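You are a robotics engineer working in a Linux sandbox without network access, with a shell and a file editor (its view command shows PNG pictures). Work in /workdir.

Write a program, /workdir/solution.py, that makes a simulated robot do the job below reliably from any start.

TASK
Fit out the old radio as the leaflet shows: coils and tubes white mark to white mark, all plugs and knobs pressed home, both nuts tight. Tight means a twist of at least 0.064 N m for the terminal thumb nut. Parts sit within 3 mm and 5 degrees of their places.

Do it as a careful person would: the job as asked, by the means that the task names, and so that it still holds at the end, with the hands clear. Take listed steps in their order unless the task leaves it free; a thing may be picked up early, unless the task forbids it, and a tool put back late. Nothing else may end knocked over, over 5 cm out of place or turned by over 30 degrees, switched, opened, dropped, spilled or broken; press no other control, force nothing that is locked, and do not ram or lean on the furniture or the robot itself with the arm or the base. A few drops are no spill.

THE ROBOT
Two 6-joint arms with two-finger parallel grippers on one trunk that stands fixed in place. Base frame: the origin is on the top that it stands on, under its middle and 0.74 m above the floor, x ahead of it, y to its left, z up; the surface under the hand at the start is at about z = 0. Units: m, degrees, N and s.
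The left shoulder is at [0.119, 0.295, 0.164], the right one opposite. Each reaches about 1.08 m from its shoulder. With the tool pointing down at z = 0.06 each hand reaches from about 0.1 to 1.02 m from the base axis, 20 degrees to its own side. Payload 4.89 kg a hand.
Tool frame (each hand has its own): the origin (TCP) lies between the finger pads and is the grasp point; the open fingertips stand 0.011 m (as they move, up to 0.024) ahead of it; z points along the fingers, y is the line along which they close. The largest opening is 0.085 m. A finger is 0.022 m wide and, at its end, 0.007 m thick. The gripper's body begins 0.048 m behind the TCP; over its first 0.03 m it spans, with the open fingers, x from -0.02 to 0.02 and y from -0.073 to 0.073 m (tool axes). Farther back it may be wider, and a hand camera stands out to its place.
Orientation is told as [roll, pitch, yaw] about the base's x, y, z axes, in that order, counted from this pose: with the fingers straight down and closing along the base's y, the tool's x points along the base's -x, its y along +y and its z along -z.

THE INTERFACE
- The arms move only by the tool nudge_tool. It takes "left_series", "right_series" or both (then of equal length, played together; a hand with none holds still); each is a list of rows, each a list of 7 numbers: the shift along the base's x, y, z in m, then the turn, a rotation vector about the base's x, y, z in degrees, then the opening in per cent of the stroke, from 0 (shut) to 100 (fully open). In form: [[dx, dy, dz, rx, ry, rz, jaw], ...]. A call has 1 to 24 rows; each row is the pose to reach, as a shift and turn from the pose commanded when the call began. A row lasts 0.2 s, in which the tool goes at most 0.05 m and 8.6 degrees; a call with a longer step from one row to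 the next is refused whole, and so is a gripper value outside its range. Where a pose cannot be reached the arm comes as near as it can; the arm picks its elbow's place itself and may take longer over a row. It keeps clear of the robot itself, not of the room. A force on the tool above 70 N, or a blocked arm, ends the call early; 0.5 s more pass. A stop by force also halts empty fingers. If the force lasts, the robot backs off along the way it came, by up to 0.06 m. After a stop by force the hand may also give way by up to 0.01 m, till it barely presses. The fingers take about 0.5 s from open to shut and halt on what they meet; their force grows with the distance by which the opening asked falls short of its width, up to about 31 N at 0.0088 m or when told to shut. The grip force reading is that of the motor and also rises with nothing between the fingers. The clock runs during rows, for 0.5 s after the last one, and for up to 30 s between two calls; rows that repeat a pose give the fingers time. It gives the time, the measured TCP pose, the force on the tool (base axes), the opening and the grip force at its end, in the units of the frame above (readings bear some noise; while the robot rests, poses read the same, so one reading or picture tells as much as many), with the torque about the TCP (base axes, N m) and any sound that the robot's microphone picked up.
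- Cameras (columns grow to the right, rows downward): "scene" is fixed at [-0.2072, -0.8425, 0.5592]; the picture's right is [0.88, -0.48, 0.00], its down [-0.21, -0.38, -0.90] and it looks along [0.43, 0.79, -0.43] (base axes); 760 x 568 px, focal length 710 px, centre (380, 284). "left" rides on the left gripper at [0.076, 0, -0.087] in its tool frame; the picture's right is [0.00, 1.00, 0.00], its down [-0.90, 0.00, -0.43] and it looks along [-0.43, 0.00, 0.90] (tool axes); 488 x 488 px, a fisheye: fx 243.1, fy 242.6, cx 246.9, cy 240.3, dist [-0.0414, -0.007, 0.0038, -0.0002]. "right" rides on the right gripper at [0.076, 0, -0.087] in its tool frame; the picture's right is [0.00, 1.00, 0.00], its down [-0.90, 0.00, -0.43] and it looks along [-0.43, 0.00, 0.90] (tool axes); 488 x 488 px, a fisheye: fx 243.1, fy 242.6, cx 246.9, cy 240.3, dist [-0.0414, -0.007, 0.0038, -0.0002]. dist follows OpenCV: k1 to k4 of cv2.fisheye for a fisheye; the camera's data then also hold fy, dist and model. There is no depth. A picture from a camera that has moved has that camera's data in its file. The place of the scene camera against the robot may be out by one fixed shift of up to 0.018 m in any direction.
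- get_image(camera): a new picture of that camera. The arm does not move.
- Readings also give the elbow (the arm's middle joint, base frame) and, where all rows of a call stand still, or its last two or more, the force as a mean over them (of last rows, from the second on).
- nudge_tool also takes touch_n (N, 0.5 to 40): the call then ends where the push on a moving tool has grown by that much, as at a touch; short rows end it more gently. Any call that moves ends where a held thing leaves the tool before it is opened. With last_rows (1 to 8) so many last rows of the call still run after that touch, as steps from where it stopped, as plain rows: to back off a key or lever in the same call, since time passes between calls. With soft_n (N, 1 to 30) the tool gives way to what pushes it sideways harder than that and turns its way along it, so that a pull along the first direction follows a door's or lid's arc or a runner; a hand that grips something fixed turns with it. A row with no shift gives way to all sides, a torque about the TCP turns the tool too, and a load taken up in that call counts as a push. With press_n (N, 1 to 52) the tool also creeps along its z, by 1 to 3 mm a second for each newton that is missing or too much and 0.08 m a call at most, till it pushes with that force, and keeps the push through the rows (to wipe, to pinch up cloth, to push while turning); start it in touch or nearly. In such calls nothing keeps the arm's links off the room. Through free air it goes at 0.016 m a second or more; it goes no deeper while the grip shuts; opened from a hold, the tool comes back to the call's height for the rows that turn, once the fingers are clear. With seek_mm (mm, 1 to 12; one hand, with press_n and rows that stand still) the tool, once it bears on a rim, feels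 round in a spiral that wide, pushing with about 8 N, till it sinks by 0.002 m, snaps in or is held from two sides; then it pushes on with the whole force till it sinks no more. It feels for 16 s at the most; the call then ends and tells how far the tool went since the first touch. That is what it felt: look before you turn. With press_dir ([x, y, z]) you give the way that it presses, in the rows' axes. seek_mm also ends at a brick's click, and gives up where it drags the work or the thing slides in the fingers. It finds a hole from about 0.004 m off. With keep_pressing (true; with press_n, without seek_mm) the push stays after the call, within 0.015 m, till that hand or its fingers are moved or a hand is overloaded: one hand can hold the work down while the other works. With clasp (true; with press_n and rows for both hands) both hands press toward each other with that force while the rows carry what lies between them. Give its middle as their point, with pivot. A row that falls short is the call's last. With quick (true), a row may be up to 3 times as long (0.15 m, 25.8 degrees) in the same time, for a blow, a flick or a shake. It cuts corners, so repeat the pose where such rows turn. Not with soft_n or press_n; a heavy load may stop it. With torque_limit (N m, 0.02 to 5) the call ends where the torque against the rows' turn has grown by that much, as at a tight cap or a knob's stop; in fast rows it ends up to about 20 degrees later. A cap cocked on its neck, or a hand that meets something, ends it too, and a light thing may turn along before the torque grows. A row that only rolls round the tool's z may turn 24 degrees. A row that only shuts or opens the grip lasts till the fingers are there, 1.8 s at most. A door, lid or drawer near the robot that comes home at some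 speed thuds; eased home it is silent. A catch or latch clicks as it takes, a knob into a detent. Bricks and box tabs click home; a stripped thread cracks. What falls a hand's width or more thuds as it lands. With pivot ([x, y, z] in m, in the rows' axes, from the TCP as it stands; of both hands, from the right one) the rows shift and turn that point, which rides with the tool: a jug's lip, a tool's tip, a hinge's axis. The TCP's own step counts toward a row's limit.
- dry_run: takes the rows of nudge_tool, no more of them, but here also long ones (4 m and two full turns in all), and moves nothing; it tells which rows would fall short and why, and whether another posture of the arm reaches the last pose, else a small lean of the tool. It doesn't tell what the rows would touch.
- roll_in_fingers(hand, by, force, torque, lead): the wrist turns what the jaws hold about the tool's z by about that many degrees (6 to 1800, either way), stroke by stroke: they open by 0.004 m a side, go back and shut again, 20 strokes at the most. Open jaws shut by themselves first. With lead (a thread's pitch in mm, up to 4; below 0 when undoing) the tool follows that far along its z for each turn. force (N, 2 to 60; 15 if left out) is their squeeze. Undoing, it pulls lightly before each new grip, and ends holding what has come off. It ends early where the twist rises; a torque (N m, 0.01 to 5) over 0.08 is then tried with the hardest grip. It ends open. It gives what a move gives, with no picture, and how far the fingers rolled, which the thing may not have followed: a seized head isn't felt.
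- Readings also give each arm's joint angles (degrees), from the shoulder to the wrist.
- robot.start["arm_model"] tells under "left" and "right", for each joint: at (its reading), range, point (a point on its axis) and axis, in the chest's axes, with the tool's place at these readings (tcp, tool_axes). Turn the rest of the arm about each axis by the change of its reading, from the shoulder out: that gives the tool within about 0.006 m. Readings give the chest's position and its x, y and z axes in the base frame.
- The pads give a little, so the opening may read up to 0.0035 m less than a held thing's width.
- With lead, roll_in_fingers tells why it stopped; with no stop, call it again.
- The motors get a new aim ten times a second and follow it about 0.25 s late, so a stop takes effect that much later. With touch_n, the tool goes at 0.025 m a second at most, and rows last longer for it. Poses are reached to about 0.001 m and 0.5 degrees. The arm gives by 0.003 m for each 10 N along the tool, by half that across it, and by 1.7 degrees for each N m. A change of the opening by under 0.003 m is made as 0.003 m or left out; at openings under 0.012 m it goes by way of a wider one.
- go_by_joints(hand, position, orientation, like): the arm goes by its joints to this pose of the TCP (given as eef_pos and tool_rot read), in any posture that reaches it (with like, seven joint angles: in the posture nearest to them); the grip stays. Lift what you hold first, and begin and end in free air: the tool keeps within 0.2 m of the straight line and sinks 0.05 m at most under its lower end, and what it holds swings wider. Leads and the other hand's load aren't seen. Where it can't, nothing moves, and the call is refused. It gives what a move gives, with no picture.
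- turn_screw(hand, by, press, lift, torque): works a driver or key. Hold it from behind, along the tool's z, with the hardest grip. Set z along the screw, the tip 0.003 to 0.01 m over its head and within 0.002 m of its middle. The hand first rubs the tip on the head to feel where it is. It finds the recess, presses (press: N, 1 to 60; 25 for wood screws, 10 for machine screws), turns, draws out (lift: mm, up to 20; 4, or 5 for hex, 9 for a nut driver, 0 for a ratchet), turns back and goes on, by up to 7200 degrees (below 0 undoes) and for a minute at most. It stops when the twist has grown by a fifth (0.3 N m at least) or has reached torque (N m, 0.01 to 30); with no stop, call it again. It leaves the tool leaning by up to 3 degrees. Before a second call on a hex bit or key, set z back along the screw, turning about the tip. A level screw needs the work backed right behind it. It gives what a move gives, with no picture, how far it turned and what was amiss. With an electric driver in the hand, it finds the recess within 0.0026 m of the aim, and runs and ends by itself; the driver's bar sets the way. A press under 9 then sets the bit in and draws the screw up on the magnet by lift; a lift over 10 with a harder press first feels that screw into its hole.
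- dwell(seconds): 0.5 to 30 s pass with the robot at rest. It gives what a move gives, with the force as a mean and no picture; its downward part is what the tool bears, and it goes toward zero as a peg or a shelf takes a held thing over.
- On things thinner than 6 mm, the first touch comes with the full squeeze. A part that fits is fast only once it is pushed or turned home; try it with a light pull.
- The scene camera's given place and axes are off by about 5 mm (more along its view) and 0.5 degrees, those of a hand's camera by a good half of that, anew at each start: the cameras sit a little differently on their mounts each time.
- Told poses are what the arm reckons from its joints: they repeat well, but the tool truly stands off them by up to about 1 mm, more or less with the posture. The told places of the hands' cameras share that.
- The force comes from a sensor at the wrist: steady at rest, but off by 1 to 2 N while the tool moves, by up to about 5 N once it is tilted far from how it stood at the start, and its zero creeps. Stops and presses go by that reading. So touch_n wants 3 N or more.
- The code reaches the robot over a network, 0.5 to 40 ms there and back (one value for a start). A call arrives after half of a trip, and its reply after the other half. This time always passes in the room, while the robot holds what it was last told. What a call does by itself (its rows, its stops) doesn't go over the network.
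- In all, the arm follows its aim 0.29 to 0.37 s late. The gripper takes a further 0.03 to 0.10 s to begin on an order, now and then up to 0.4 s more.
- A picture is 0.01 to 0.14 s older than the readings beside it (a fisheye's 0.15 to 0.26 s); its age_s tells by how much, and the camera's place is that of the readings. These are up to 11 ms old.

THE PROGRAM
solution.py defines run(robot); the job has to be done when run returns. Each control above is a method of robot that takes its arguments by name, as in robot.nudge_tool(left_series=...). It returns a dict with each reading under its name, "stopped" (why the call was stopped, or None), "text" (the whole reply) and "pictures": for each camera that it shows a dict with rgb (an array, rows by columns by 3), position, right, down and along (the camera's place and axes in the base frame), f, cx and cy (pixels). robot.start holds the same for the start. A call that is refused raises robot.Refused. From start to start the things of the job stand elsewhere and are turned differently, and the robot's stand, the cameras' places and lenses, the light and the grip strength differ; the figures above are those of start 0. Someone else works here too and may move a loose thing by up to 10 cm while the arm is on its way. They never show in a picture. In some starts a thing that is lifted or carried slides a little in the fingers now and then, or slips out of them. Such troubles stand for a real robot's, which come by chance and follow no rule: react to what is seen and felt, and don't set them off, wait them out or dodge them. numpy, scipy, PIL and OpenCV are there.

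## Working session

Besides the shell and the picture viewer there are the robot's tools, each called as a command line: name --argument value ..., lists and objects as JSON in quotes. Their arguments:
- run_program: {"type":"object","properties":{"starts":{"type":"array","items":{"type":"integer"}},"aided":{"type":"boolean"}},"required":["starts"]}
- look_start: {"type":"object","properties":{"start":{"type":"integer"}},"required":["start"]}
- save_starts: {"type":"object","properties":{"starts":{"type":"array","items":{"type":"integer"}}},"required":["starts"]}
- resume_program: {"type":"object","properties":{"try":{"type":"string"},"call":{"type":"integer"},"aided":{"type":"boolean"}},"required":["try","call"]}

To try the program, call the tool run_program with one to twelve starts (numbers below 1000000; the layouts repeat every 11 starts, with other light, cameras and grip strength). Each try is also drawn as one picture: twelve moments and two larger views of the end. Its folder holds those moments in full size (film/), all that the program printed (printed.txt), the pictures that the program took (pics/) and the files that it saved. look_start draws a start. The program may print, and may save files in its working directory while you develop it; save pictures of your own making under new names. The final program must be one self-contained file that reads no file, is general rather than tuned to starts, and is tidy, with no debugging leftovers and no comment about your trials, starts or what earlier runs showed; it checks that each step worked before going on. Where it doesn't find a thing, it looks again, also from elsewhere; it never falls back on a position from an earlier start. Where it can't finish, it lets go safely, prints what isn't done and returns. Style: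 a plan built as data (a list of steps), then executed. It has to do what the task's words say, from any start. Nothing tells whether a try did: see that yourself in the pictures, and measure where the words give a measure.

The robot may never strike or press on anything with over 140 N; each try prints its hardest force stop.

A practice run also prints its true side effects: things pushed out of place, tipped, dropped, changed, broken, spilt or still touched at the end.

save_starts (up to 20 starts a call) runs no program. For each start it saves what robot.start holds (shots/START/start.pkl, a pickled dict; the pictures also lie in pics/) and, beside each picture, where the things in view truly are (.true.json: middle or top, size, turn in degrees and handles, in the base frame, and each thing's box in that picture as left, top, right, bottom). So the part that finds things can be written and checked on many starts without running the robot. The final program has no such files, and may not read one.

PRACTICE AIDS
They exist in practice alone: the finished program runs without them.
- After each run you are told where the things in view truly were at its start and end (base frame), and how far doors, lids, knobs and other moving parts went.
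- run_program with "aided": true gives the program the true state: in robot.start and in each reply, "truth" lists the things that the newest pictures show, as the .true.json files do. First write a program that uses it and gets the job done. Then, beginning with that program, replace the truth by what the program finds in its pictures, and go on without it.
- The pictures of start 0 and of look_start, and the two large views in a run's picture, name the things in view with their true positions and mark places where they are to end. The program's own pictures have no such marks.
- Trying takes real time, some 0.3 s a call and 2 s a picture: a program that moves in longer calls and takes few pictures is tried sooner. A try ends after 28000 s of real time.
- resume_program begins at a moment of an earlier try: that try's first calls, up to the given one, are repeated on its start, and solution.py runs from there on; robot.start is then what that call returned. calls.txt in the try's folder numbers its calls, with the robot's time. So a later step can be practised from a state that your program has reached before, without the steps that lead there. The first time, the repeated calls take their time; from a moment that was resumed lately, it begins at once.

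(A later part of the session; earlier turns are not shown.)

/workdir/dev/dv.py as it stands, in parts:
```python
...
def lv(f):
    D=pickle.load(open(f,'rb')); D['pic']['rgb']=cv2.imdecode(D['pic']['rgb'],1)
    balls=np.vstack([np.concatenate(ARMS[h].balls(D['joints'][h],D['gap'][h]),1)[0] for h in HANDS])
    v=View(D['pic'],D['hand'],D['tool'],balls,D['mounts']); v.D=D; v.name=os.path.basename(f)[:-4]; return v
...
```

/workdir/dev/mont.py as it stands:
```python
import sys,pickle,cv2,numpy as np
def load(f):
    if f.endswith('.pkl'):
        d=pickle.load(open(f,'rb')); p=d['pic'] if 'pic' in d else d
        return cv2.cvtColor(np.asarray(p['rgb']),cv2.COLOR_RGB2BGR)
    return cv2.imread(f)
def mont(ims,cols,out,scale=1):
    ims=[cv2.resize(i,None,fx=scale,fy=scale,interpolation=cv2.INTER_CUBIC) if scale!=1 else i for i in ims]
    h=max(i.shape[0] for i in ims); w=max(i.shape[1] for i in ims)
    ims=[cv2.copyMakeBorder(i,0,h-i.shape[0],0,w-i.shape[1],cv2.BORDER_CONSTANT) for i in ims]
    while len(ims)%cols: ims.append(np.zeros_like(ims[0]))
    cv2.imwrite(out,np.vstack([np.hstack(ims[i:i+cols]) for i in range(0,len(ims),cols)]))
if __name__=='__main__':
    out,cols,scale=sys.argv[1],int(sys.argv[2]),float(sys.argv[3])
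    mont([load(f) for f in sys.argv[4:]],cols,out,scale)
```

```bash
cd /workdir; cat dev/d1_grips.py; cat dev/d2_scene.py; ls runs/024_start70 | head; ls runs/024_start70/pics | head -100
```

```text
# ---------------------------------------------------------------------------------------------
# Choosing how to take hold
# ---------------------------------------------------------------------------------------------

HOVER = 0.065


@dataclass
class Grasp:
    """A way to take a part off the table; one that is not `direct` serves only to lay it elsewhere."""
    part: Part
    tool: np.ndarray
    width: float
    spare: float
    direct: bool
    hand: str = None


def side_grip(width, along=9, depth=12, roll=0, pitch=0, flip=0):
    """The tool across a plug, coming from its +x side, with the camera toward the pins."""
    axes = turn(Z * roll) @ turn(Y * pitch) @ frame((0, 0, 0), -X, -Z)[:3, :3] @ turn(Z * flip)
    return backed(pose(Z * along * MM, axes), finger_reach(width) - depth * MM)


def top_grip(kind, yaw=0, pitch=0):
    """The tool over a part's top; when it leans, the fingertips go no lower than when it is upright."""
    reach = finger_reach(kind.width * MM)
    tips = pointing_down(Z * (kind.hold * MM - reach + 0.011 * abs(np.sin(np.radians(pitch)))), yaw)
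    return backed(tips @ pose(axes=turn(Y * pitch)), reach)


def top_grasps(part):
    """The ways to take a knob or a nut, each with what speaks against it."""
    for yaw, pitch, spare in itertools.product(range(0, 360, 15), (0, -15, 15, -28, 28), (16, 8)):
        grasp = Grasp(part, part.place @ top_grip(part.kind, yaw, pitch), part.kind.width * MM, spare * MM, not pitch)
        yield (pitch != 0) * 8 + abs(pitch) / 10 + (spare < 16), grasp


def side_grasps(part):
    """The same for a plug that lies on its side."""
    kind, level = part.kind, frame(part.place[:3, 3], part.place[:3, 2], Z)
    spots = [(9, kind.base, 0), (4, kind.base, 1), (-13, 14.5, 4)]
    spots += [(along, kind.girth(along, 11), 9) for along in (38, 60, kind.length / MM)]
    for (along, width, cost), depth, roll, pitch, flip, spare in itertools.product(
            spots, (12, 7), (0, -15, 15, -30, 30), (0, 20, -20, 40), (0, 180), (16, 8)):
        if along == 9 or (abs(pitch) < 30 and (along > 0 or (pitch == 0 and abs(roll) < 20))):
            cost += abs(roll) / 10 + abs(pitch) / 12 + flip / 180 + (depth < 12) + (spare < 16)
            tool = level @ side_grip(width * MM, along, depth, roll, pitch, flip)
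            yield cost, Grasp(part, tool, width * MM, spare * MM, along < 20)


def turning_grasps(part):
    """The same for a part that has to be turned over: the nearer the hand is to its top, the better."""
    kind, spots = part.kind, (9 if part.kind.base else 1, 0.66 * part.kind.length / MM)
    for along, pitch, depth in itertools.product(spots, range(-60, 61 if kind.base else 91, 15), (9, 6, 4)):
        width = kind.girth(along, 5) * MM
        tools = [side_grip(width, along, depth, roll, pitch, 180) for roll in range(0, 360, 20)]
        balls = hand_balls(width)
        if (kind.body.distance(apply(tools[0], balls[:, :3])) - balls[:, 3]).min() > -0.002:
            for tool, spare in itertools.product(tools, (14, 8)):
                cost = 27 + pitch / 5 + 12 * (pitch > 60) - depth + (spare < 14)
                yield cost, Grasp(part, part.place @ tool, width, spare * MM, False)


def grasps(part):
    ways = side_grasps(part) if part.kind.base else top_grasps(part)
    for cost, grasp in itertools.chain(ways, turning_grasps(part) if part.fallen else ()):
        lean = angle_between(grasp.tool[:3, 2], -Z)
        if lean < 53:
            yield cost + part.fallen * lean / 20, grasp


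def lowest(balls, place=np.eye(4)):
    return (apply(place, balls[:, :3])[:, 2] - balls[:, 3]).min()


def crowding(leeway):
    """What speaks against a move that has so little room."""
    return max(0, 7 - leeway / MM) + 8 * max(0, 2 - leeway / MM)


def best_grasp(body, parts, suitable, failed):
    """The best grasp for any of the parts, or None.

    Only the suitable hands can go on with a part, and grasps like those that failed count as worse.
    """
    options = []
    for cost, grasp in itertools.chain(*map(grasps, parts)):
        closed, opened = (hand_balls(gap) for gap in (grasp.width, grasp.width + grasp.spare))
        if lowest(closed, grasp.tool) > 0.0012:
            opened[:, :3] = apply(grasp.tool, opened[:, :3])
            for hand in HANDS:
                shift, angle = apart(body.aim[hand], grasp.tool)
                across = max(0, grasp.tool[1, 3] * (1 if hand == "right" else -1))
                alike = [apart(miss.tool, grasp.tool) for miss in failed if miss.hand == hand]
                alike = sum(max(0, 10 - off / 0.008 - swing / 6) for off, swing in alike)
                options.append((cost + 2 * shift + angle / 150 + 12 * across + alike + 12 * (hand not in suitable),
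                                replace(grasp, hand=hand, direct=grasp.direct and hand in suitable), opened))
    best, limit = None, 70
    for cost, grasp, balls in sorted(options, key=lambda option: option[0]):
        if cost > limit:
            break
        if body.arms[grasp.hand].solve(grasp.tool) is None:
            continue
        if cost + crowding(body.room.gap(balls[None], [grasp.part])[0]) < limit:
            cost += crowding(body.leeway(grasp.hand, [backed(grasp.tool, HOVER), grasp.tool],
                                         grasp.width + grasp.spare, [grasp.part]))
            if cost < limit:
                best, limit = grasp, cost
    return best


# ---------------------------------------------------------------------------------------------
# What is where
# ---------------------------------------------------------------------------------------------

BENCH = (-0.04, -0.68), (0.72, 0.72)
SURVEY = [(x, y * side) for side in (1, -1) for x, y in ((0.42, 0.38), (0.24, 0.36), (0.14, 0.15), (0.38, 0.10))]
SECOND_LOOK = [(x, y) for y in (0.45, 0.22, 0, -0.22, -0.5) for x in (0.47, 0.22)]
SURE = 1.15  # colour score plus edge support from which a part counts as found
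SURE_FALLEN = 0.72  # the same for the merit of a fallen part


def around(point, radius):
    """Three spots about a point, as far as they are clear of the walls and the trunk."""
    middle = np.clip(point[:2], (0.14, -0.54), (0.47, 0.44))
    return circle((*middle, 0), radius, 3)[0][:, :2]


class Scene:
    """The things on the bench, as the hand cameras show them."""

    def __init__(self, body):
        self.body, self.room = body, body.room
        self.mounts, self.mats = dict.fromkeys(HANDS, CAMERA_MOUNT), {}
        self.radio, self.holder, self.surveyed = None, None, False
        self.loose, self.fitted, self.leaflet_foot = [], [], []
        self.room.solids["leaflet"] = [s for y in (-0.2, 0.2) for s in moved(LEAFLET, pose((0.44, y, 0)))]
        self.room.solids["other work"] = [Solid(pose((0.3, -0.85, 0)), np.array((0.4, 0.22, 0.06)))]

    def view(self, hand, picture):
        return View(picture, hand, {h: self.body.tool(h) for h in HANDS}, self.body.bare_hull(), self.mounts)

    def look(self, hand):
        self.body.rest(hand, 1)
        return self.view(hand, self.body.robot.get_image(camera=hand)["pictures"][hand])

    def past_fitted(self, view):
        """The view without what the fitted parts and the loads in the hands hide."""
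        balls = [part.kind.balls(part.place) for part in self.fitted]
        balls += [np.column_stack([apply(view.tools[hand], load[:, :3]), load[:, 3]])
                  for hand, load in self.body.load.items() if load is not None]
        return view.behind(np.vstack(balls)) if balls else view

    def watch(self, spots, yaw=0.0, heights=(0.285,)):
        """Views from above those of the spots that a hand can get over."""
        views = []
        for x, y in spots:
            near = "left" if y > 0 else "right"
            for height, hand, swing in itertools.product(heights, (near, other(near)), (0, -45, 45, -90, 90, 180)):
                tool = pointing_down((x, y, height), yaw + swing * np.sign(y or 1))
                tool = shifted(tool, -CAMERA_MOUNT[0, 3] * tool[:3, 0])
                if self.body.load[hand] is None and self.body.leeway(hand, [tool], STROKE) > 0.008:
                    try:
                        self.body.jaw[hand] = STROKE
                        self.body.travel(hand, tool)
                    except Trouble:
                        continue
                    views.append(self.past_fitted(self.look(hand)))
                    break
        return views

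    def chart(self, views, height, bounds=BENCH, boards=True):
        """A chart of the views from which everything that is already known has been blanked out."""
        chart = Chart(views, self.mats, height, *bounds)
        chart.erase(self.leaflet_foot)
        for name in ("radio", "holder") if boards else ():
            chart.erase(self.room.solids.get(name, [])[:1])
        return chart

    def find_left_wall(self, views):
        self.mats["left"] = mat_hue(views)
        chart = Chart(views, self.mats, 0, (0.2, 0.3), (0.55, 0.8))
        mat = np.flatnonzero(chart.tints["mat"].sum(0) > 0.5 * np.maximum(chart.seen.sum(0), 40))
        if len(mat):
            self.room.left_wall = chart.points[0, mat[-1], 1] + 0.04

    def find_fixtures(self, views):
        """Find the leaflet, the radio and the tube holder, as far as they are not known yet."""
        if not self.leaflet_foot:
            for _, middle, angle in self.chart(views, 0.002).matches(LEAFLET_LOOK, range(-6, 7), 1, 0.65):
                place = pose((*middle, 0), turn(Z * angle))
                self.room.solids["leaflet"], self.room.back_wall = moved(LEAFLET, place), middle[0] + 0.21
                self.leaflet_foot = [Solid(place @ pose((0.15, 0, 0)), np.array((0.15, 0.22, 0.01)))]
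        if self.radio is None:
            self.set_radio(find_board(self.chart(views, 0.022), views, RADIO, RADIO_LOOK))
        if self.holder is None:
            self.set_holder(find_board(self.chart(views, 0.02), views, HOLDER, HOLDER_LOOK))

    def set_holder(self, place):
        if place is not None:
            self.holder, self.room.solids["holder"] = place, moved(HOLDER.bodies, place)

    def set_radio(self, place):
        if place is not None and self.radio is not None:
            for part in self.fitted:
                self.put(part, place @ inverse(self.radio) @ part.place)
        if place is not None:
            self.radio, self.room.solids["radio"] = place, moved(RADIO.bodies, place)

    def put(self, part, place):
        part.place = place
        self.room.solids[part] = moved(part.kind.shape.bodies, place)

    def add(self, part, group=None):
        (self.loose if group is None else group).append(part)
        self.put(part, part.place)

    def forget(self, part):
        self.room.solids.pop(part, None)
        self.loose = [known for known in self.loose if known is not part]
        self.fitted = [known for known in self.fitted if known is not part]

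    def missing(self, wanted):
        kinds = list(wanted)
        for part in self.loose:
            if part.kind in kinds:
                kinds.remove(part.kind)
        return kinds

    def find_loose(self, views, wanted):
        """Add those of the wanted parts that are not known yet and that the views show."""
        if not self.missing(wanted):
            return
        charts = {True: self.chart(views, 0.018), False: self.chart(views, 0.005)}
        blanked = []
        for kind in dict.fromkeys(self.missing(wanted)):
            balls = [ball for part in self.loose if part not in blanked for ball in part.kind.balls(part.place)]
            for chart in charts.values():
                chart.erase([Solid(pose(ball[:3]), np.full(3, ball[3] + 0.002), True) for ball in balls])
            blanked = list(self.loose)
            for merit, part in find_parts(charts[bool(kind.base)], views, kind):
                crowded = any(known.kind is kind and norm(known.middle - part.middle) < 0.8 * kind.width * MM
                              for known in self.loose)
                if merit > SURE and kind in self.missing(wanted) and not crowded:
                    self.add(part)

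    def calibrate(self, hand, views):
        """Learn how the hand's camera sits on its mount by turning it above the radio."""
        for height, yaw in itertools.product((0.14, 0.19), sorted(range(-180, 180, 15), key=abs)):
            tools = [pointing_down((*self.radio[:2, 3], height), yaw + swing) for swing in (-90, 0, 90)]
            if self.body.leeway(hand, tools, STROKE) > 0.015:
                break
        self.body.travel(hand, tools[0], tools[1:])
        close = [self.look(hand)]
        for _ in tools[1:]:
            self.body.spin(hand, -90)
            close.append(self.look(hand))
        seen = np.concatenate([hunt_radio(self.radio, view)[0][:3, 3] for view in close])
        slopes = np.vstack([np.hstack([np.eye(3)[:, :2], -view.tools[hand][:3, :3]]) for view in close])
        values = np.linalg.lstsq(slopes, seen, rcond=None)[0]
        if abs(slopes @ values - seen).max() > 0.0015:
            raise Trouble("the radio is not where it was seen")
        self.mounts[hand] = shifted(self.mounts[hand], values[2:])
        far = best_views([view for view in views if view.hand == hand], self.radio[:3, 3], 3)
        place, support, change = fit(RADIO, pose((*values[:2], 0), self.radio[:3, :3]), close + far,
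                                     [0.004, 0.004, 0.0003, 0.1, 0.1, 1], (5, 4, 3, 2, 1.5, 1.5),
                                     camera_sigma=[0.004] * 3 + [0.6] * 3)
        if support < 0.4:
            raise Trouble("the radio is not clear in the pictures")
        self.mounts[hand] = nudged(self.mounts[hand], change)
        self.set_radio(place)

    def survey(self, wanted):
        """Look over the whole bench, calibrate the cameras and find everything."""
        self.radio = None
        views = [self.look(hand) for hand in HANDS] + self.watch(SURVEY[:2])
        self.find_left_wall([view for view in views if view.hand == "left"])
        for spots, yaw in ((SURVEY[2:], 0), (SECOND_LOOK, 90)):
            if self.radio is None or self.holder is None or not self.leaflet_foot:
                views += self.watch(spots, yaw)
                self.mats = {hand: mat_hue([view for view in views if view.hand == hand]) for hand in HANDS}
                self.find_fixtures(views)
        if self.radio is None:
            raise Trouble("the radio was not found")
        for hand in reversed(HANDS):
            self.calibrate(hand, views)
        self.refit_holder(views)
        self.find_loose(views, wanted)
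        self.surveyed = True
        for kind in dict.fromkeys(self.missing(wanted)):
            self.search(kind, wanted)

    def find_radio(self):
        views = self.watch(SURVEY)
        self.set_radio(find_board(self.chart(views, 0.022, boards=False), views, RADIO, RADIO_LOOK))

    def evidence(self, kind, views):
        known = [part.kind.balls(part.place) for part in self.loose]
        return {seen: Evidence(seen, self.mats[seen.hand], kind)
                for seen in (view.behind(np.vstack(known)) if known else view for view in views)}

    def candidates(self, kind, views, bounds, count, guesses=()):
        """Poses in which a part may lie within the bounds, each with its merit, the surest first."""
        solids = [solid for group in self.room.solids.values() for solid in group]
        evidence = self.evidence(kind, views)
        chart = self.chart(list(evidence), 0.02, bounds, boards=False)
        chart.erase([Solid(pose((self.room.back_wall + 0.2, 0, 0)), np.array((0.25, 1, 0.01)))])
        guesses = [*guesses, *guess_fallen(kind, chart, evidence, solids, count)]
        guesses += [part.place for _, part in find_parts(self.chart(list(evidence), 0.01, bounds), views, kind)]
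        return sorted((judge_fallen(kind, guess, evidence, solids) for guess in guesses), key=lambda entry: -entry[0])

    def examine(self, kind, guesses, last):
        """Look closely where a part may lie, and add it if it is there; `last` is its pose when it was lost."""
        spot = kind.middle(guesses[0])[:2]
        views = self.watch(around(spot, 0.055), heights=(0.11, 0.16, 0.22, 0.285))
        merit, place = self.candidates(kind, views, (spot - 0.06, spot + 0.06), 15, guesses)[0]
        if merit < SURE_FALLEN + 0.13 * kind.small:
            return False
        middle, fallen = kind.middle(place), True
        if oddness(kind, place) < 0.01:
            resting = kind.resting(middle, heading(place[:3, 2]))
            if norm(kind.middle(resting) - middle) < 0.004:
                place, fallen = fit_resting(kind, resting, views)[0], False
            elif not kind.base:
                place = fit(kind.shape, pose(middle - Z * kind.length / 2), views, [0.002] * 3 + [0] * 3)[0]
        if kind.reversible and last is not None and place[:3, 2] @ last[:3, 2] < -0.5:
            place, fallen = kind.reversed(place), True
        self.add(Part(kind, place, fallen))
        return True

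    def find_fallen(self, views, kind, last):
        """Add a part of a kind, however it lies, if the views show it."""
        guesses = [place for merit, place in self.candidates(kind, views, BENCH, 40) if merit > SURE_FALLEN - 0.17]
        for _ in range(3):
            near = [norm(kind.middle(place) - kind.middle(guesses[0])) < 0.025 for place in guesses]
            if not guesses or self.examine(kind, list(itertools.compress(guesses, near)), last):
                break
            guesses = [place for place, tried in zip(guesses, near) if not tried]

    def search(self, kind, wanted, last=None):
        """Look again for a wanted part that is not known: where it was lost first, then everywhere."""
        views = []
        if last is not None and kind in self.missing(wanted):
            if last[2, 3] > 0.09 or not self.examine(kind, [last], last):
                views += self.watch(around(last[:3, 3], 0.075))
                self.find_fallen(views, kind, last)
        for spots, yaw in ((SURVEY, 0), (SECOND_LOOK, 90)):
            if kind in self.missing(wanted):
                views += self.watch(spots, yaw)
                for part in self.loose:
                    if not part.fallen:
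                        self.forget(part)
                self.find_loose(views, wanted)
            if kind in self.missing(wanted):
                self.find_fallen(views, kind, last)

    def confirm(self, part, view):
        """Check a part in a close view and correct its place; false if it is no longer there."""
        kind, view = part.kind, self.past_fitted(view)
        if part.fallen:
            place, support, _ = fit(kind.shape, part.place, [view], [0.0005] * 3 + [0.5, 0.5, 0], (3, 2, 1.5))
            there = support > 0.25
        else:
            place, support = fit_resting(kind, part.place, [view])
            middle = kind.middle(place)
            chart = Chart([view], self.mats, middle[2] if kind.base else 0.005, middle[:2] - 0.08, middle[:2] + 0.08)
            score = max([score for score, at, _ in chart.matches(kind.look, [heading(place[:3, 2])])
                         if norm(at - middle[:2]) < 0.02], default=0)
            there = support > (0.48 if kind.small else 0.3 if kind.base else 0.2) and support + score > 0.75
        if there:
            self.put(part, place)
        return there

    def refit_holder(self, views):
        if self.holder is not None:
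            place, support, _ = fit(HOLDER, self.holder, views, [0.003, 0.003, 0.0002, 0, 0, 1], (4, 3, 2, 1.5))
            self.set_holder(place if support > 0.4 else None)

    def refit_radio(self, view):
        """Correct the radio's place in a close view; false if it is no longer there."""
        view, sigma = self.past_fitted(view), [0.003, 0.003, 0.0007, 0.1, 0.1, 0.4]
        place, support, _ = fit(RADIO, self.radio, [view], sigma, (5, 3, 2, 1.5, 1.5))
        if support < 0.5:
            start = hunt_radio(self.radio, view)[0]
            place, support, _ = max((place, support, _), fit(RADIO, shifted(start, -start[2, 3] * Z), [view], sigma),
                                    key=lambda entry: entry[1])
        if support > 0.3:
            self.set_radio(place)
        return support > 0.3
calls.txt
film
film.png
log.txt
pics
printed.txt
solution.py
v
000_left.json
000_left.png
000_right.json
000_right.png
000_scene.json
000_scene.png
002_left.json
002_left.png
004_right.json
004_right.png
008_left.json
008_left.png
013_left.json
013_left.png
017_left.json
017_left.png
024_left.json
024_left.png
029_right.json
029_right.png
033_right.json
033_right.png
038_right.json
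038_right.png
045_right.json
045_right.png
050_right.json
050_right.png
054_right.json
054_right.png
057_right.json
057_right.png
065_left.json
065_left.png
068_left.json
068_left.png
072_left.json
072_left.png
077_left.json
077_left.png
082_left.json
082_left.png
089_left.json
089_left.png
093_left.json
093_left.png
098_right.json
098_right.png
102_right.json
102_right.png
107_right.json
107_right.png
114_right.json
114_right.png
119_right.json
119_right.png
126_left.json
126_left.png
134_right.json
134_right.png
139_left.json
139_left.png
152_left.json
152_left.png
154_right.json
154_right.png
165_left.json
165_left.png
169_left.json
169_left.png
172_left.json
172_left.png
175_left.json
175_left.png
178_left.json
178_left.png
181_left.json
181_left.png
185_left.json
185_left.png
188_left.json
188_left.png
193_right.json
193_right.png
208_left.json
208_left.png
225_left.json
225_left.png
227_right.json
227_right.png
238_left.json
238_left.png
241_left.json
241_left.png
244_left.json
244_left.png
247_left.json
247_left.png
251_left.json
251_left.png
```

```bash
cd /workdir; cat runs/024_start70/printed.txt | head -40; ls runs/024_start70/pics | grep png | sed -n '90,130p' | tr '\n' ' '; grep -n "get_image" runs/024_start70/calls.txt | sed -n '85,112p'; cat dev/dv.py | head -60; ls dev
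```

```text
amplifier tube in socket 6: the fingers did not get it
amplifier tube in socket 6: the fingers did not get it
amplifier tube in socket 6: the fingers did not get it
amplifier tube in socket 6: the fingers did not get it
amplifier tube in socket 6: the fingers did not get it
amplifier tube in socket 6: it is no longer where it was seen
The radio is fitted out.
wall 2366 sim 1278.3 calls 804
485_left.png 493_right.png 507_left.png 520_left.png 524_left.png 528_left.png 532_left.png 542_left.png 546_left.png 550_left.png 554_left.png 563_left.png 568_left.png 572_left.png 578_right.png 589_left.png 593_left.png 597_left.png 605_right.png 616_left.png 620_left.png 624_left.png 631_left.png 647_left.png 651_left.png 655_left.png 659_left.png 665_left.png 677_left.png 679_right.png 689_left.png 692_left.png 695_left.png 698_left.png 702_left.png 705_left.png 708_left.png 711_left.png 718_right.png 730_right.png 741_right.png 438:438 506.5 s get_image
441:441 508.2 s get_image
444:444 512.6 s get_image
451:451 521.0 s get_image
465:465 541.2 s get_image
477:477 558.1 s get_image
481:481 560.5 s get_image
485:485 563.0 s get_image
489:489 572.8 s get_image
498:498 585.0 s get_image
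502:502 587.4 s get_image
506:506 590.1 s get_image
510:510 597.0 s get_image
519:519 605.4 s get_image
523:523 607.8 s get_image
527:527 610.3 s get_image
533:533 621.3 s get_image
544:544 633.4 s get_image
548:548 635.8 s get_image
552:552 638.3 s get_image
559:559 652.1 s get_image
570:570 664.2 s get_image
574:574 666.6 s get_image
578:578 669.1 s get_image
584:584 677.8 s get_image
600:600 701.8 s get_image
604:604 704.2 s get_image
608:608 706.7 s get_image
import sys,glob,os,pickle,time; sys.path.insert(0,'/workdir/dev')
from mont import load,mont
exec(''.join(open(f).read() for f in sorted(glob.glob('/workdir/dev/[a-d]_*.py')+glob.glob('/workdir/dev/[a-d][0-9]_*.py'),key=lambda f:os.path.basename(f).replace('_','0'))))
np.set_printoptions(suppress=True,linewidth=200,precision=4)
START=pickle.load(open('/workdir/shots/0/start.pkl','rb')); ARMS={h:Arm(h,START) for h in HANDS}
def mounts6():
    G=pickle.load(open('/workdir/dev/G6.pkl','rb'))
    return {h:CAMERA_MOUNT@pose(np.array([G[h+k] for k in 'xyz'])/1000,turn([G[h+k] for k in 'abc'])) for h in HANDS}
def loadview(f,mounts):
    D=pickle.load(open(f,'rb'))
    balls=[]
    for h in HANDS:
        q=D['joints'][h] if 'joints' in D else ARMS[h].solve(D['tool'][h])
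        if q is not None: balls.append(np.concatenate(ARMS[h].balls(q,D['gap'][h]),1)[0])
    v=View(D['pic'],D['hand'],D['tool'],np.vstack(balls),mounts); v.D=D; v.name=os.path.basename(f)[:-4]
    return v
def draw(v,items,carrier=None,scale=4,half=60,centre=None,mask=False,gain=1.0):
    cam=inverse(v.place(carrier)); o=np.clip(v.rgb[...,::-1]*gain,0,255).astype(np.uint8).copy()
    if mask: o[v.depth<5]=o[v.depth<5]//2+np.array([70,0,0],np.uint8)
    o=cv2.resize(o,None,fx=scale,fy=scale,interpolation=cv2.INTER_CUBIC); c=None
    for shape,T in items:
        rel=cam@T; e=shape.edges(inverse(rel)[:3,3]); L=apply(rel,e[:,:3]); ok=v.sees(L); uv=v.pixels(L)
        if c is None: c=(uv.min(0)+uv.max(0))/2
        for u,k in zip(uv,ok): cv2.circle(o,tuple(np.round(((u+0.5)*scale-0.5)*16).astype(int)),12,(255,255,0) if k else (255,0,255),-1,cv2.LINE_AA,4)
    if half is None: return o
    c=np.clip(c if centre is None else centre,half,487-half); x,y=(np.array(c)*scale).astype(int); h=int(half*scale)
    return o[y-h:y+h,x-h:x+h]
KINDS={k.name:k for k in (GREEN_COIL,RED_COIL,DETECTOR,AMPLIFIER,TUNING_DIAL,FILAMENT_KNOB,THUMB_NUT)}
TRUE={'green coil':'green radio coil','red coil':'red radio coil','thumb nut':'terminal thumb nut'}
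def lv(f):
    D=pickle.load(open(f,'rb')); D['pic']['rgb']=cv2.imdecode(D['pic']['rgb'],1)
    balls=np.vstack([np.concatenate(ARMS[h].balls(D['joints'][h],D['gap'][h]),1)[0] for h in HANDS])
    v=View(D['pic'],D['hand'],D['tool'],balls,D['mounts']); v.D=D; v.name=os.path.basename(f)[:-4]; return v
def tags(run,pat):
    return [f'/workdir/runs/{run}/v/{int(l.split()[0]):04d}.pkl' for l in open(f'/workdir/runs/{run}/log.txt') if ' IMG ' in l and pat in l.split()[1]]
CAL.pkl
G6.pkl
Pradio.pkl
SC.pkl
a_core.py
b_motion.py
ba.py
base0.py
c1_vision.py
c2_shapes.py
c3_kinds.py
c4_chart.py
c5_fallen.py
camlib.py
d1_grips.py
d2_scene.py
d3_hands.py
d4_job.py
drops.py
dv.py
e1.py
e10.py
e11.py
e12.py
e13.py
e2.py
e3.py
e4.py
e5.py
e6.py
e7.py
e8.py
e9.py
ed.py
fake.py
h_log.py
in_det.pkl
in_red.pkl
k6.py
lg.sh
mont.py
o1.txt
o2.txt
old
old_d3.txt
old_d4.txt
p1.py
p2.py
p3.py
p4.py
p5.py
p_loc.py
p_reh.py
pushes.py
refine.py
resume.json
s10.py
s11.py
s12.py
s13.py
s14.py
s15.py
s16.py
s2.py
s3.py
s4.py
s5.py
s6.py
s7.py
s8.py
s9.py
stray.py
sv.py
t1.py
t10.py
t11.py
t12.py
t13.py
t14.py
t15.py
t16.py
t17.py
t18.py
t19.py
t2.py
t20.py
t21.py
t22.py
t3.py
t4.py
t5.py
t6.py
t7.py
t8.py
t9.py
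t_blk.py
t_cov.py
t_dbg.py
t_dry.py
t_dry2.py
t_grasp.py
t_job.py
t_lay.py
t_mast.py
t_plug.py
t_plug2.py
t_post.py
t_radio.py
t_small.py
x_truth.py
x_util.py
```

```bash
cd /workdir; cat > /tmp/v70.py <<'E'
import sys; sys.path.insert(0,'/workdir/dev')
from dv import *
ims=[]
for n in (465,477,481,485,489,510):
    v=lv(f'/workdir/runs/024_start70/v/{n:04d}.pkl')
    ims.append(cv2.resize(np.clip(v.rgb[...,::-1],0,255).astype(np.uint8),None,fx=1.3,fy=1.3))
cv2.imwrite('/tmp/m.png',np.vstack([np.hstack(ims[:3]),np.hstack(ims[3:])]))
E
python3 /tmp/v70.py; grep -n "amplifier\|AMPL" dev/c3_kinds.py | head; cat dev/c3_kinds.py | head -150; sed -n 60,240p runs/024_start70/log.txt | grep -v "judge\|hunt_radio" | grep "fit \|grasp\|===\|!!" | cut -c1-170 | tail -50
```

```text
144:AMPLIFIER = Kind("amplifier tube", TUBE, tube_look("black", "glass"), 65, 35.5, 30.2)


# ---------------------------------------------------------------------------------------------
# Colours, and how each thing looks from above
# ---------------------------------------------------------------------------------------------

# Middle and spread of log(red / green), log(blue / green) and log(green), each counted from the mat's.
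TINTS = {
    "mat": ((0.0, 0.0, -0.1), (0.07, 0.07, 0.45)),
    "red": ((1.2, 0.0, -0.5), (0.33, 0.3, 0.9)),
    "green": ((-0.52, -0.33, 0.05), (0.22, 0.22, 0.7)),
    "brown": ((0.56, -0.07, -0.4), (0.18, 0.17, 0.6)),
    "amber": ((0.38, -0.6, 0.0), (0.16, 0.33, 0.8)),
    "brass": ((0.33, -0.35, 0.5), (0.15, 0.4, 0.9)),
    "glass": ((0.17, 0.15, 0.15), (0.08, 0.08, 0.5)),
    "black": ((0.23, 0.08, -0.95), (0.1, 0.11, 0.5)),
    "wood": ((0.38, -0.15, 0.4), (0.11, 0.11, 0.4)),
    "board": ((0.5, 0.08, -0.2), (0.22, 0.14, 0.8)),
    "paper": ((0.22, 0.07, 0.55), (0.09, 0.11, 0.35)),
}


def likeness(colour, tint):
    middle, spread = TINTS[tint]
    off = (colour - np.float32(middle)) / np.float32(spread)
    return np.exp(-0.5 * np.einsum("ijk,ijk->ij", off, off))


def bar(low, high, outer, inner=-1):
    """A region (mm) from low to high along a thing and, on both sides, from inner to outer across it."""
    return lambda u, v: (u > low) & (u < high) & (abs(v) < outer) & (abs(v) > inner)


def band(inner, outer):
    return lambda u, v: (np.hypot(u, v) >= inner) & (np.hypot(u, v) < outer)


def coil_look(tint):
    return [(tint, bar(-8, 22, 12), 0.6), ("brown", bar(-30, -13, 11), 0.3), ("mat", bar(-30, 30, 29, 23), 0.1)]


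def tube_look(base, bulb):
    return [(base, bar(-44, -23, 11), 0.3), (bulb, bar(1, 37, 11), 0.4), ("thing", bar(-44, 40, 11), 0.15),
            ("mat", bar(-44, 30, 29, 23), 0.15)]


RADIO_LOOK = [("board", bar(-175, 175, 83), 0.3), ("thing", bar(-175, 175, 83), 0.4),
              ("mat", bar(-180, 180, 108, 96), 0.2), ("mat", lambda u, v: bar(-88, 88, 200, 188)(v, u), 0.1)]
HOLDER_LOOK = [("wood", bar(-83, 83, 57), 0.3), ("thing", bar(-83, 83, 57), 0.4),
               ("mat", bar(-86, 86, 74, 66), 0.15), ("mat", lambda u, v: bar(-60, 60, 100, 92)(v, u), 0.15)]
LEAFLET_LOOK = [("paper", bar(0, 10, 205), 0.3), ("thing", bar(0, 24, 205), 0.3), ("mat", bar(-12, -2, 205), 0.2),
                ("mat", bar(0, 14, 236, 216), 0.2)]


@dataclass(eq=False)
class Kind:
    """A kind of part. Held from above, its foot is `hold` mm from the TCP and the jaws stand `width`
    mm apart; a plug lies on its side and is picked up by its base, `base` mm wide."""
    name: str
    shape: Shape
    look: list
    hold: float
    width: float
    base: float = 0
    reversible: bool = False  # it looks the same upside down

    @property
    def body(self):
        return self.shape.bodies[0]

    @property
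    def length(self):
        return self.body.heights[-1]

    @property
    def tilt(self):
        """How far its axis leans from the upright when it rests as it should."""
        return 88 if self.base else 0

    @property
    def small(self):
        """Whether it is so small that much else looks like it."""
        return self.body.half.max() < 0.01

    @cached_property
    def skin(self):
        """Points on its surface and in its core."""
        return np.vstack([circle(Z * height, radius * share, count)[0]
                          for height, radius in zip(self.body.heights, self.body.radii)
                          for share, count in ((1, 12), (0.5, 4), (0, 1))])

    def paint(self):
        """Its tints, each with points inside the part over which it shows."""
        if self.base:
            u, v = np.mgrid[-42:43:6, :1].reshape(2, -1)
            points = np.column_stack([v, v, u + self.length / MM / 2]) * MM
        else:
            u, v = np.mgrid[-3:4, -3:4].reshape(2, -1) * self.body.half[0] / MM / 3.5
            points = np.column_stack([u, v, np.full_like(u, 5)]) * MM
        return [(tint, points[region(u, v)]) for tint, region, _ in self.look if tint not in ("mat", "thing")]

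    def girth(self, along, reach):
        """Its greatest width within `reach` of a place along its axis (all in mm)."""
        return 2 * self.body.radius((along + np.arange(-reach, reach + 1)) * MM).max() / MM

    def middle(self, place):
        return apply(place, Z * self.length / 2)

    def tip(self, place):
        """The point that meets the seat first."""
        return apply(place, -Z * PIN_LENGTH * MM * bool(self.base))

    def resting(self, middle, angle):
        """Its pose when it rests on the mat as it should."""
        if not self.base:
            return pose((*middle[:2], 0))
        axis = turn(Z * angle) @ turn(Y * self.tilt) @ Z
        return frame((*(middle[:2] - axis[:2] * self.length / 2), self.base / 2 * MM), axis, Z)

    def tipped(self, middle, angle, tilt):
        """Its pose when it touches the table at a tilt."""
        place = pose((*middle[:2], 0), turn(Z * angle) @ turn(Y * tilt))
        return shifted(place, -Z * apply(place, self.skin)[:, 2].min())

    def reversed(self, place):
        """The pose that fills the same room the other way up."""
        return place @ pose(Z * self.length, turn(Y * 180))

    def balls(self, place):
        """Balls that cover a part of this kind."""
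        radius = self.body.half[0]
        if self.base:
            balls = [(0, 0, z, 1.05 * radius) for z in np.linspace(0.002, self.length - 0.01, 7)]
        else:
            balls = [(*point, 0.007) for point in circle(0.005 * Z, radius - 0.005, 14)[0]]
            balls.append((0, 0, self.length / 2, self.width / 2 * MM))
        balls = np.array(balls)
        return np.column_stack([apply(place, balls[:, :3]), balls[:, 3]])


GREEN_COIL = Kind("green coil", COIL, coil_look("green"), 54, 35.5, 31.5)
RED_COIL = Kind("red coil", COIL, coil_look("red"), 54, 35.5, 31.5)
DETECTOR = Kind("detector tube", TUBE, tube_look("amber", "amber"), 65, 35.5, 30.2)
AMPLIFIER = Kind("amplifier tube", TUBE, tube_look("black", "glass"), 65, 35.5, 30.2)
TUNING_DIAL = Kind("tuning dial", DIAL, [("black", band(19, 32), 0.7), ("mat", band(40, 46), 0.3)], 33.5, 33.7)
FILAMENT_KNOB = Kind("filament knob", KNOB, [("black", band(11, 19), 0.55), ("mat", band(25, 31), 0.45)], 33, 24)
THUMB_NUT = Kind("thumb nut", NUT, [("thing", band(0, 7), 0.45), ("brass", band(3, 7), 0.15),
                                    ("mat", band(13, 19), 0.4)], 25.7, 18, reversible=True)


   fit survey.calibrate sup 0.70 d [0.0, 0.0, 0.0] [-0.0, -0.0, 0.1] cam [-0.55, -1.16, -0.15, -0.3, 0.18, -0.4]
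   fit survey.calibrate sup 0.64 d [-0.0, -0.0, 0.0] [-0.0, 0.0, -0.0] cam [-0.44, -0.91, -0.17, -0.24, 0.1, 0.12]
   fit survey.refit_holder sup 0.91 d [1.8, 0.5, 0.1] [0.0, 0.0, -0.0] cam 
   fit survey.search.find_fallen.examine.fit_resting sup 0.55 d [0.1, -0.1, -0.4] [0.0, 0.0, 0.0] cam 
   grasp green coil left direct at [80.7, 209.7, 16.7] tilt 18 w 31.5 spare 0.016
   fit fetch.pick.approach.approach.confirm.fit_resting sup 0.51 d [-0.0, 0.0, 0.1] [0.1, 0.0, -0.0] cam 
   fit hand_over.locate.refit sup 0.55 d [-0.2, 0.1, 0.0] [-0.0, -2.3, -0.0] cam 
   fit inspect.fitted sup 0.57 d [-0.5, 0.0, 0.4] [0.3, 0.4, 0.0] cam [0.13, 0.64, -1.64, 0.02, 0.0, 0.0]
   fit inspect.<genexpr>.fitted sup 0.58 d [0.2, -0.0, 0.0] [-0.1, 0.2, -1.8] cam [0.04, 0.7, -1.5, 0.03, 0.0, -0.01]
   fit inspect.<genexpr>.fitted sup 0.61 d [0.2, 0.0, -0.1] [-0.4, 0.2, -1.1] cam [-0.22, 0.59, -1.17, -0.0, -0.0, -0.0]
   hold right green coil fit [-0.2, -0.2, 53.2] axis [0.007, 0.001, -1.0] x -78.2
   fit fit.refit_radio sup 0.63 d [0.1, -1.1, 0.1] [0.0, -0.0, 0.0] cam 
   fit fit.check_grip.refit sup 0.60 d [0.3, -0.1, -0.4] [-0.2, -0.4, -0.0] cam 
===== red coil in socket 3 wall 420
   grasp red coil left direct at [288.4, 480.1, 17.2] tilt 2 w 31.5 spare 0.016
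```

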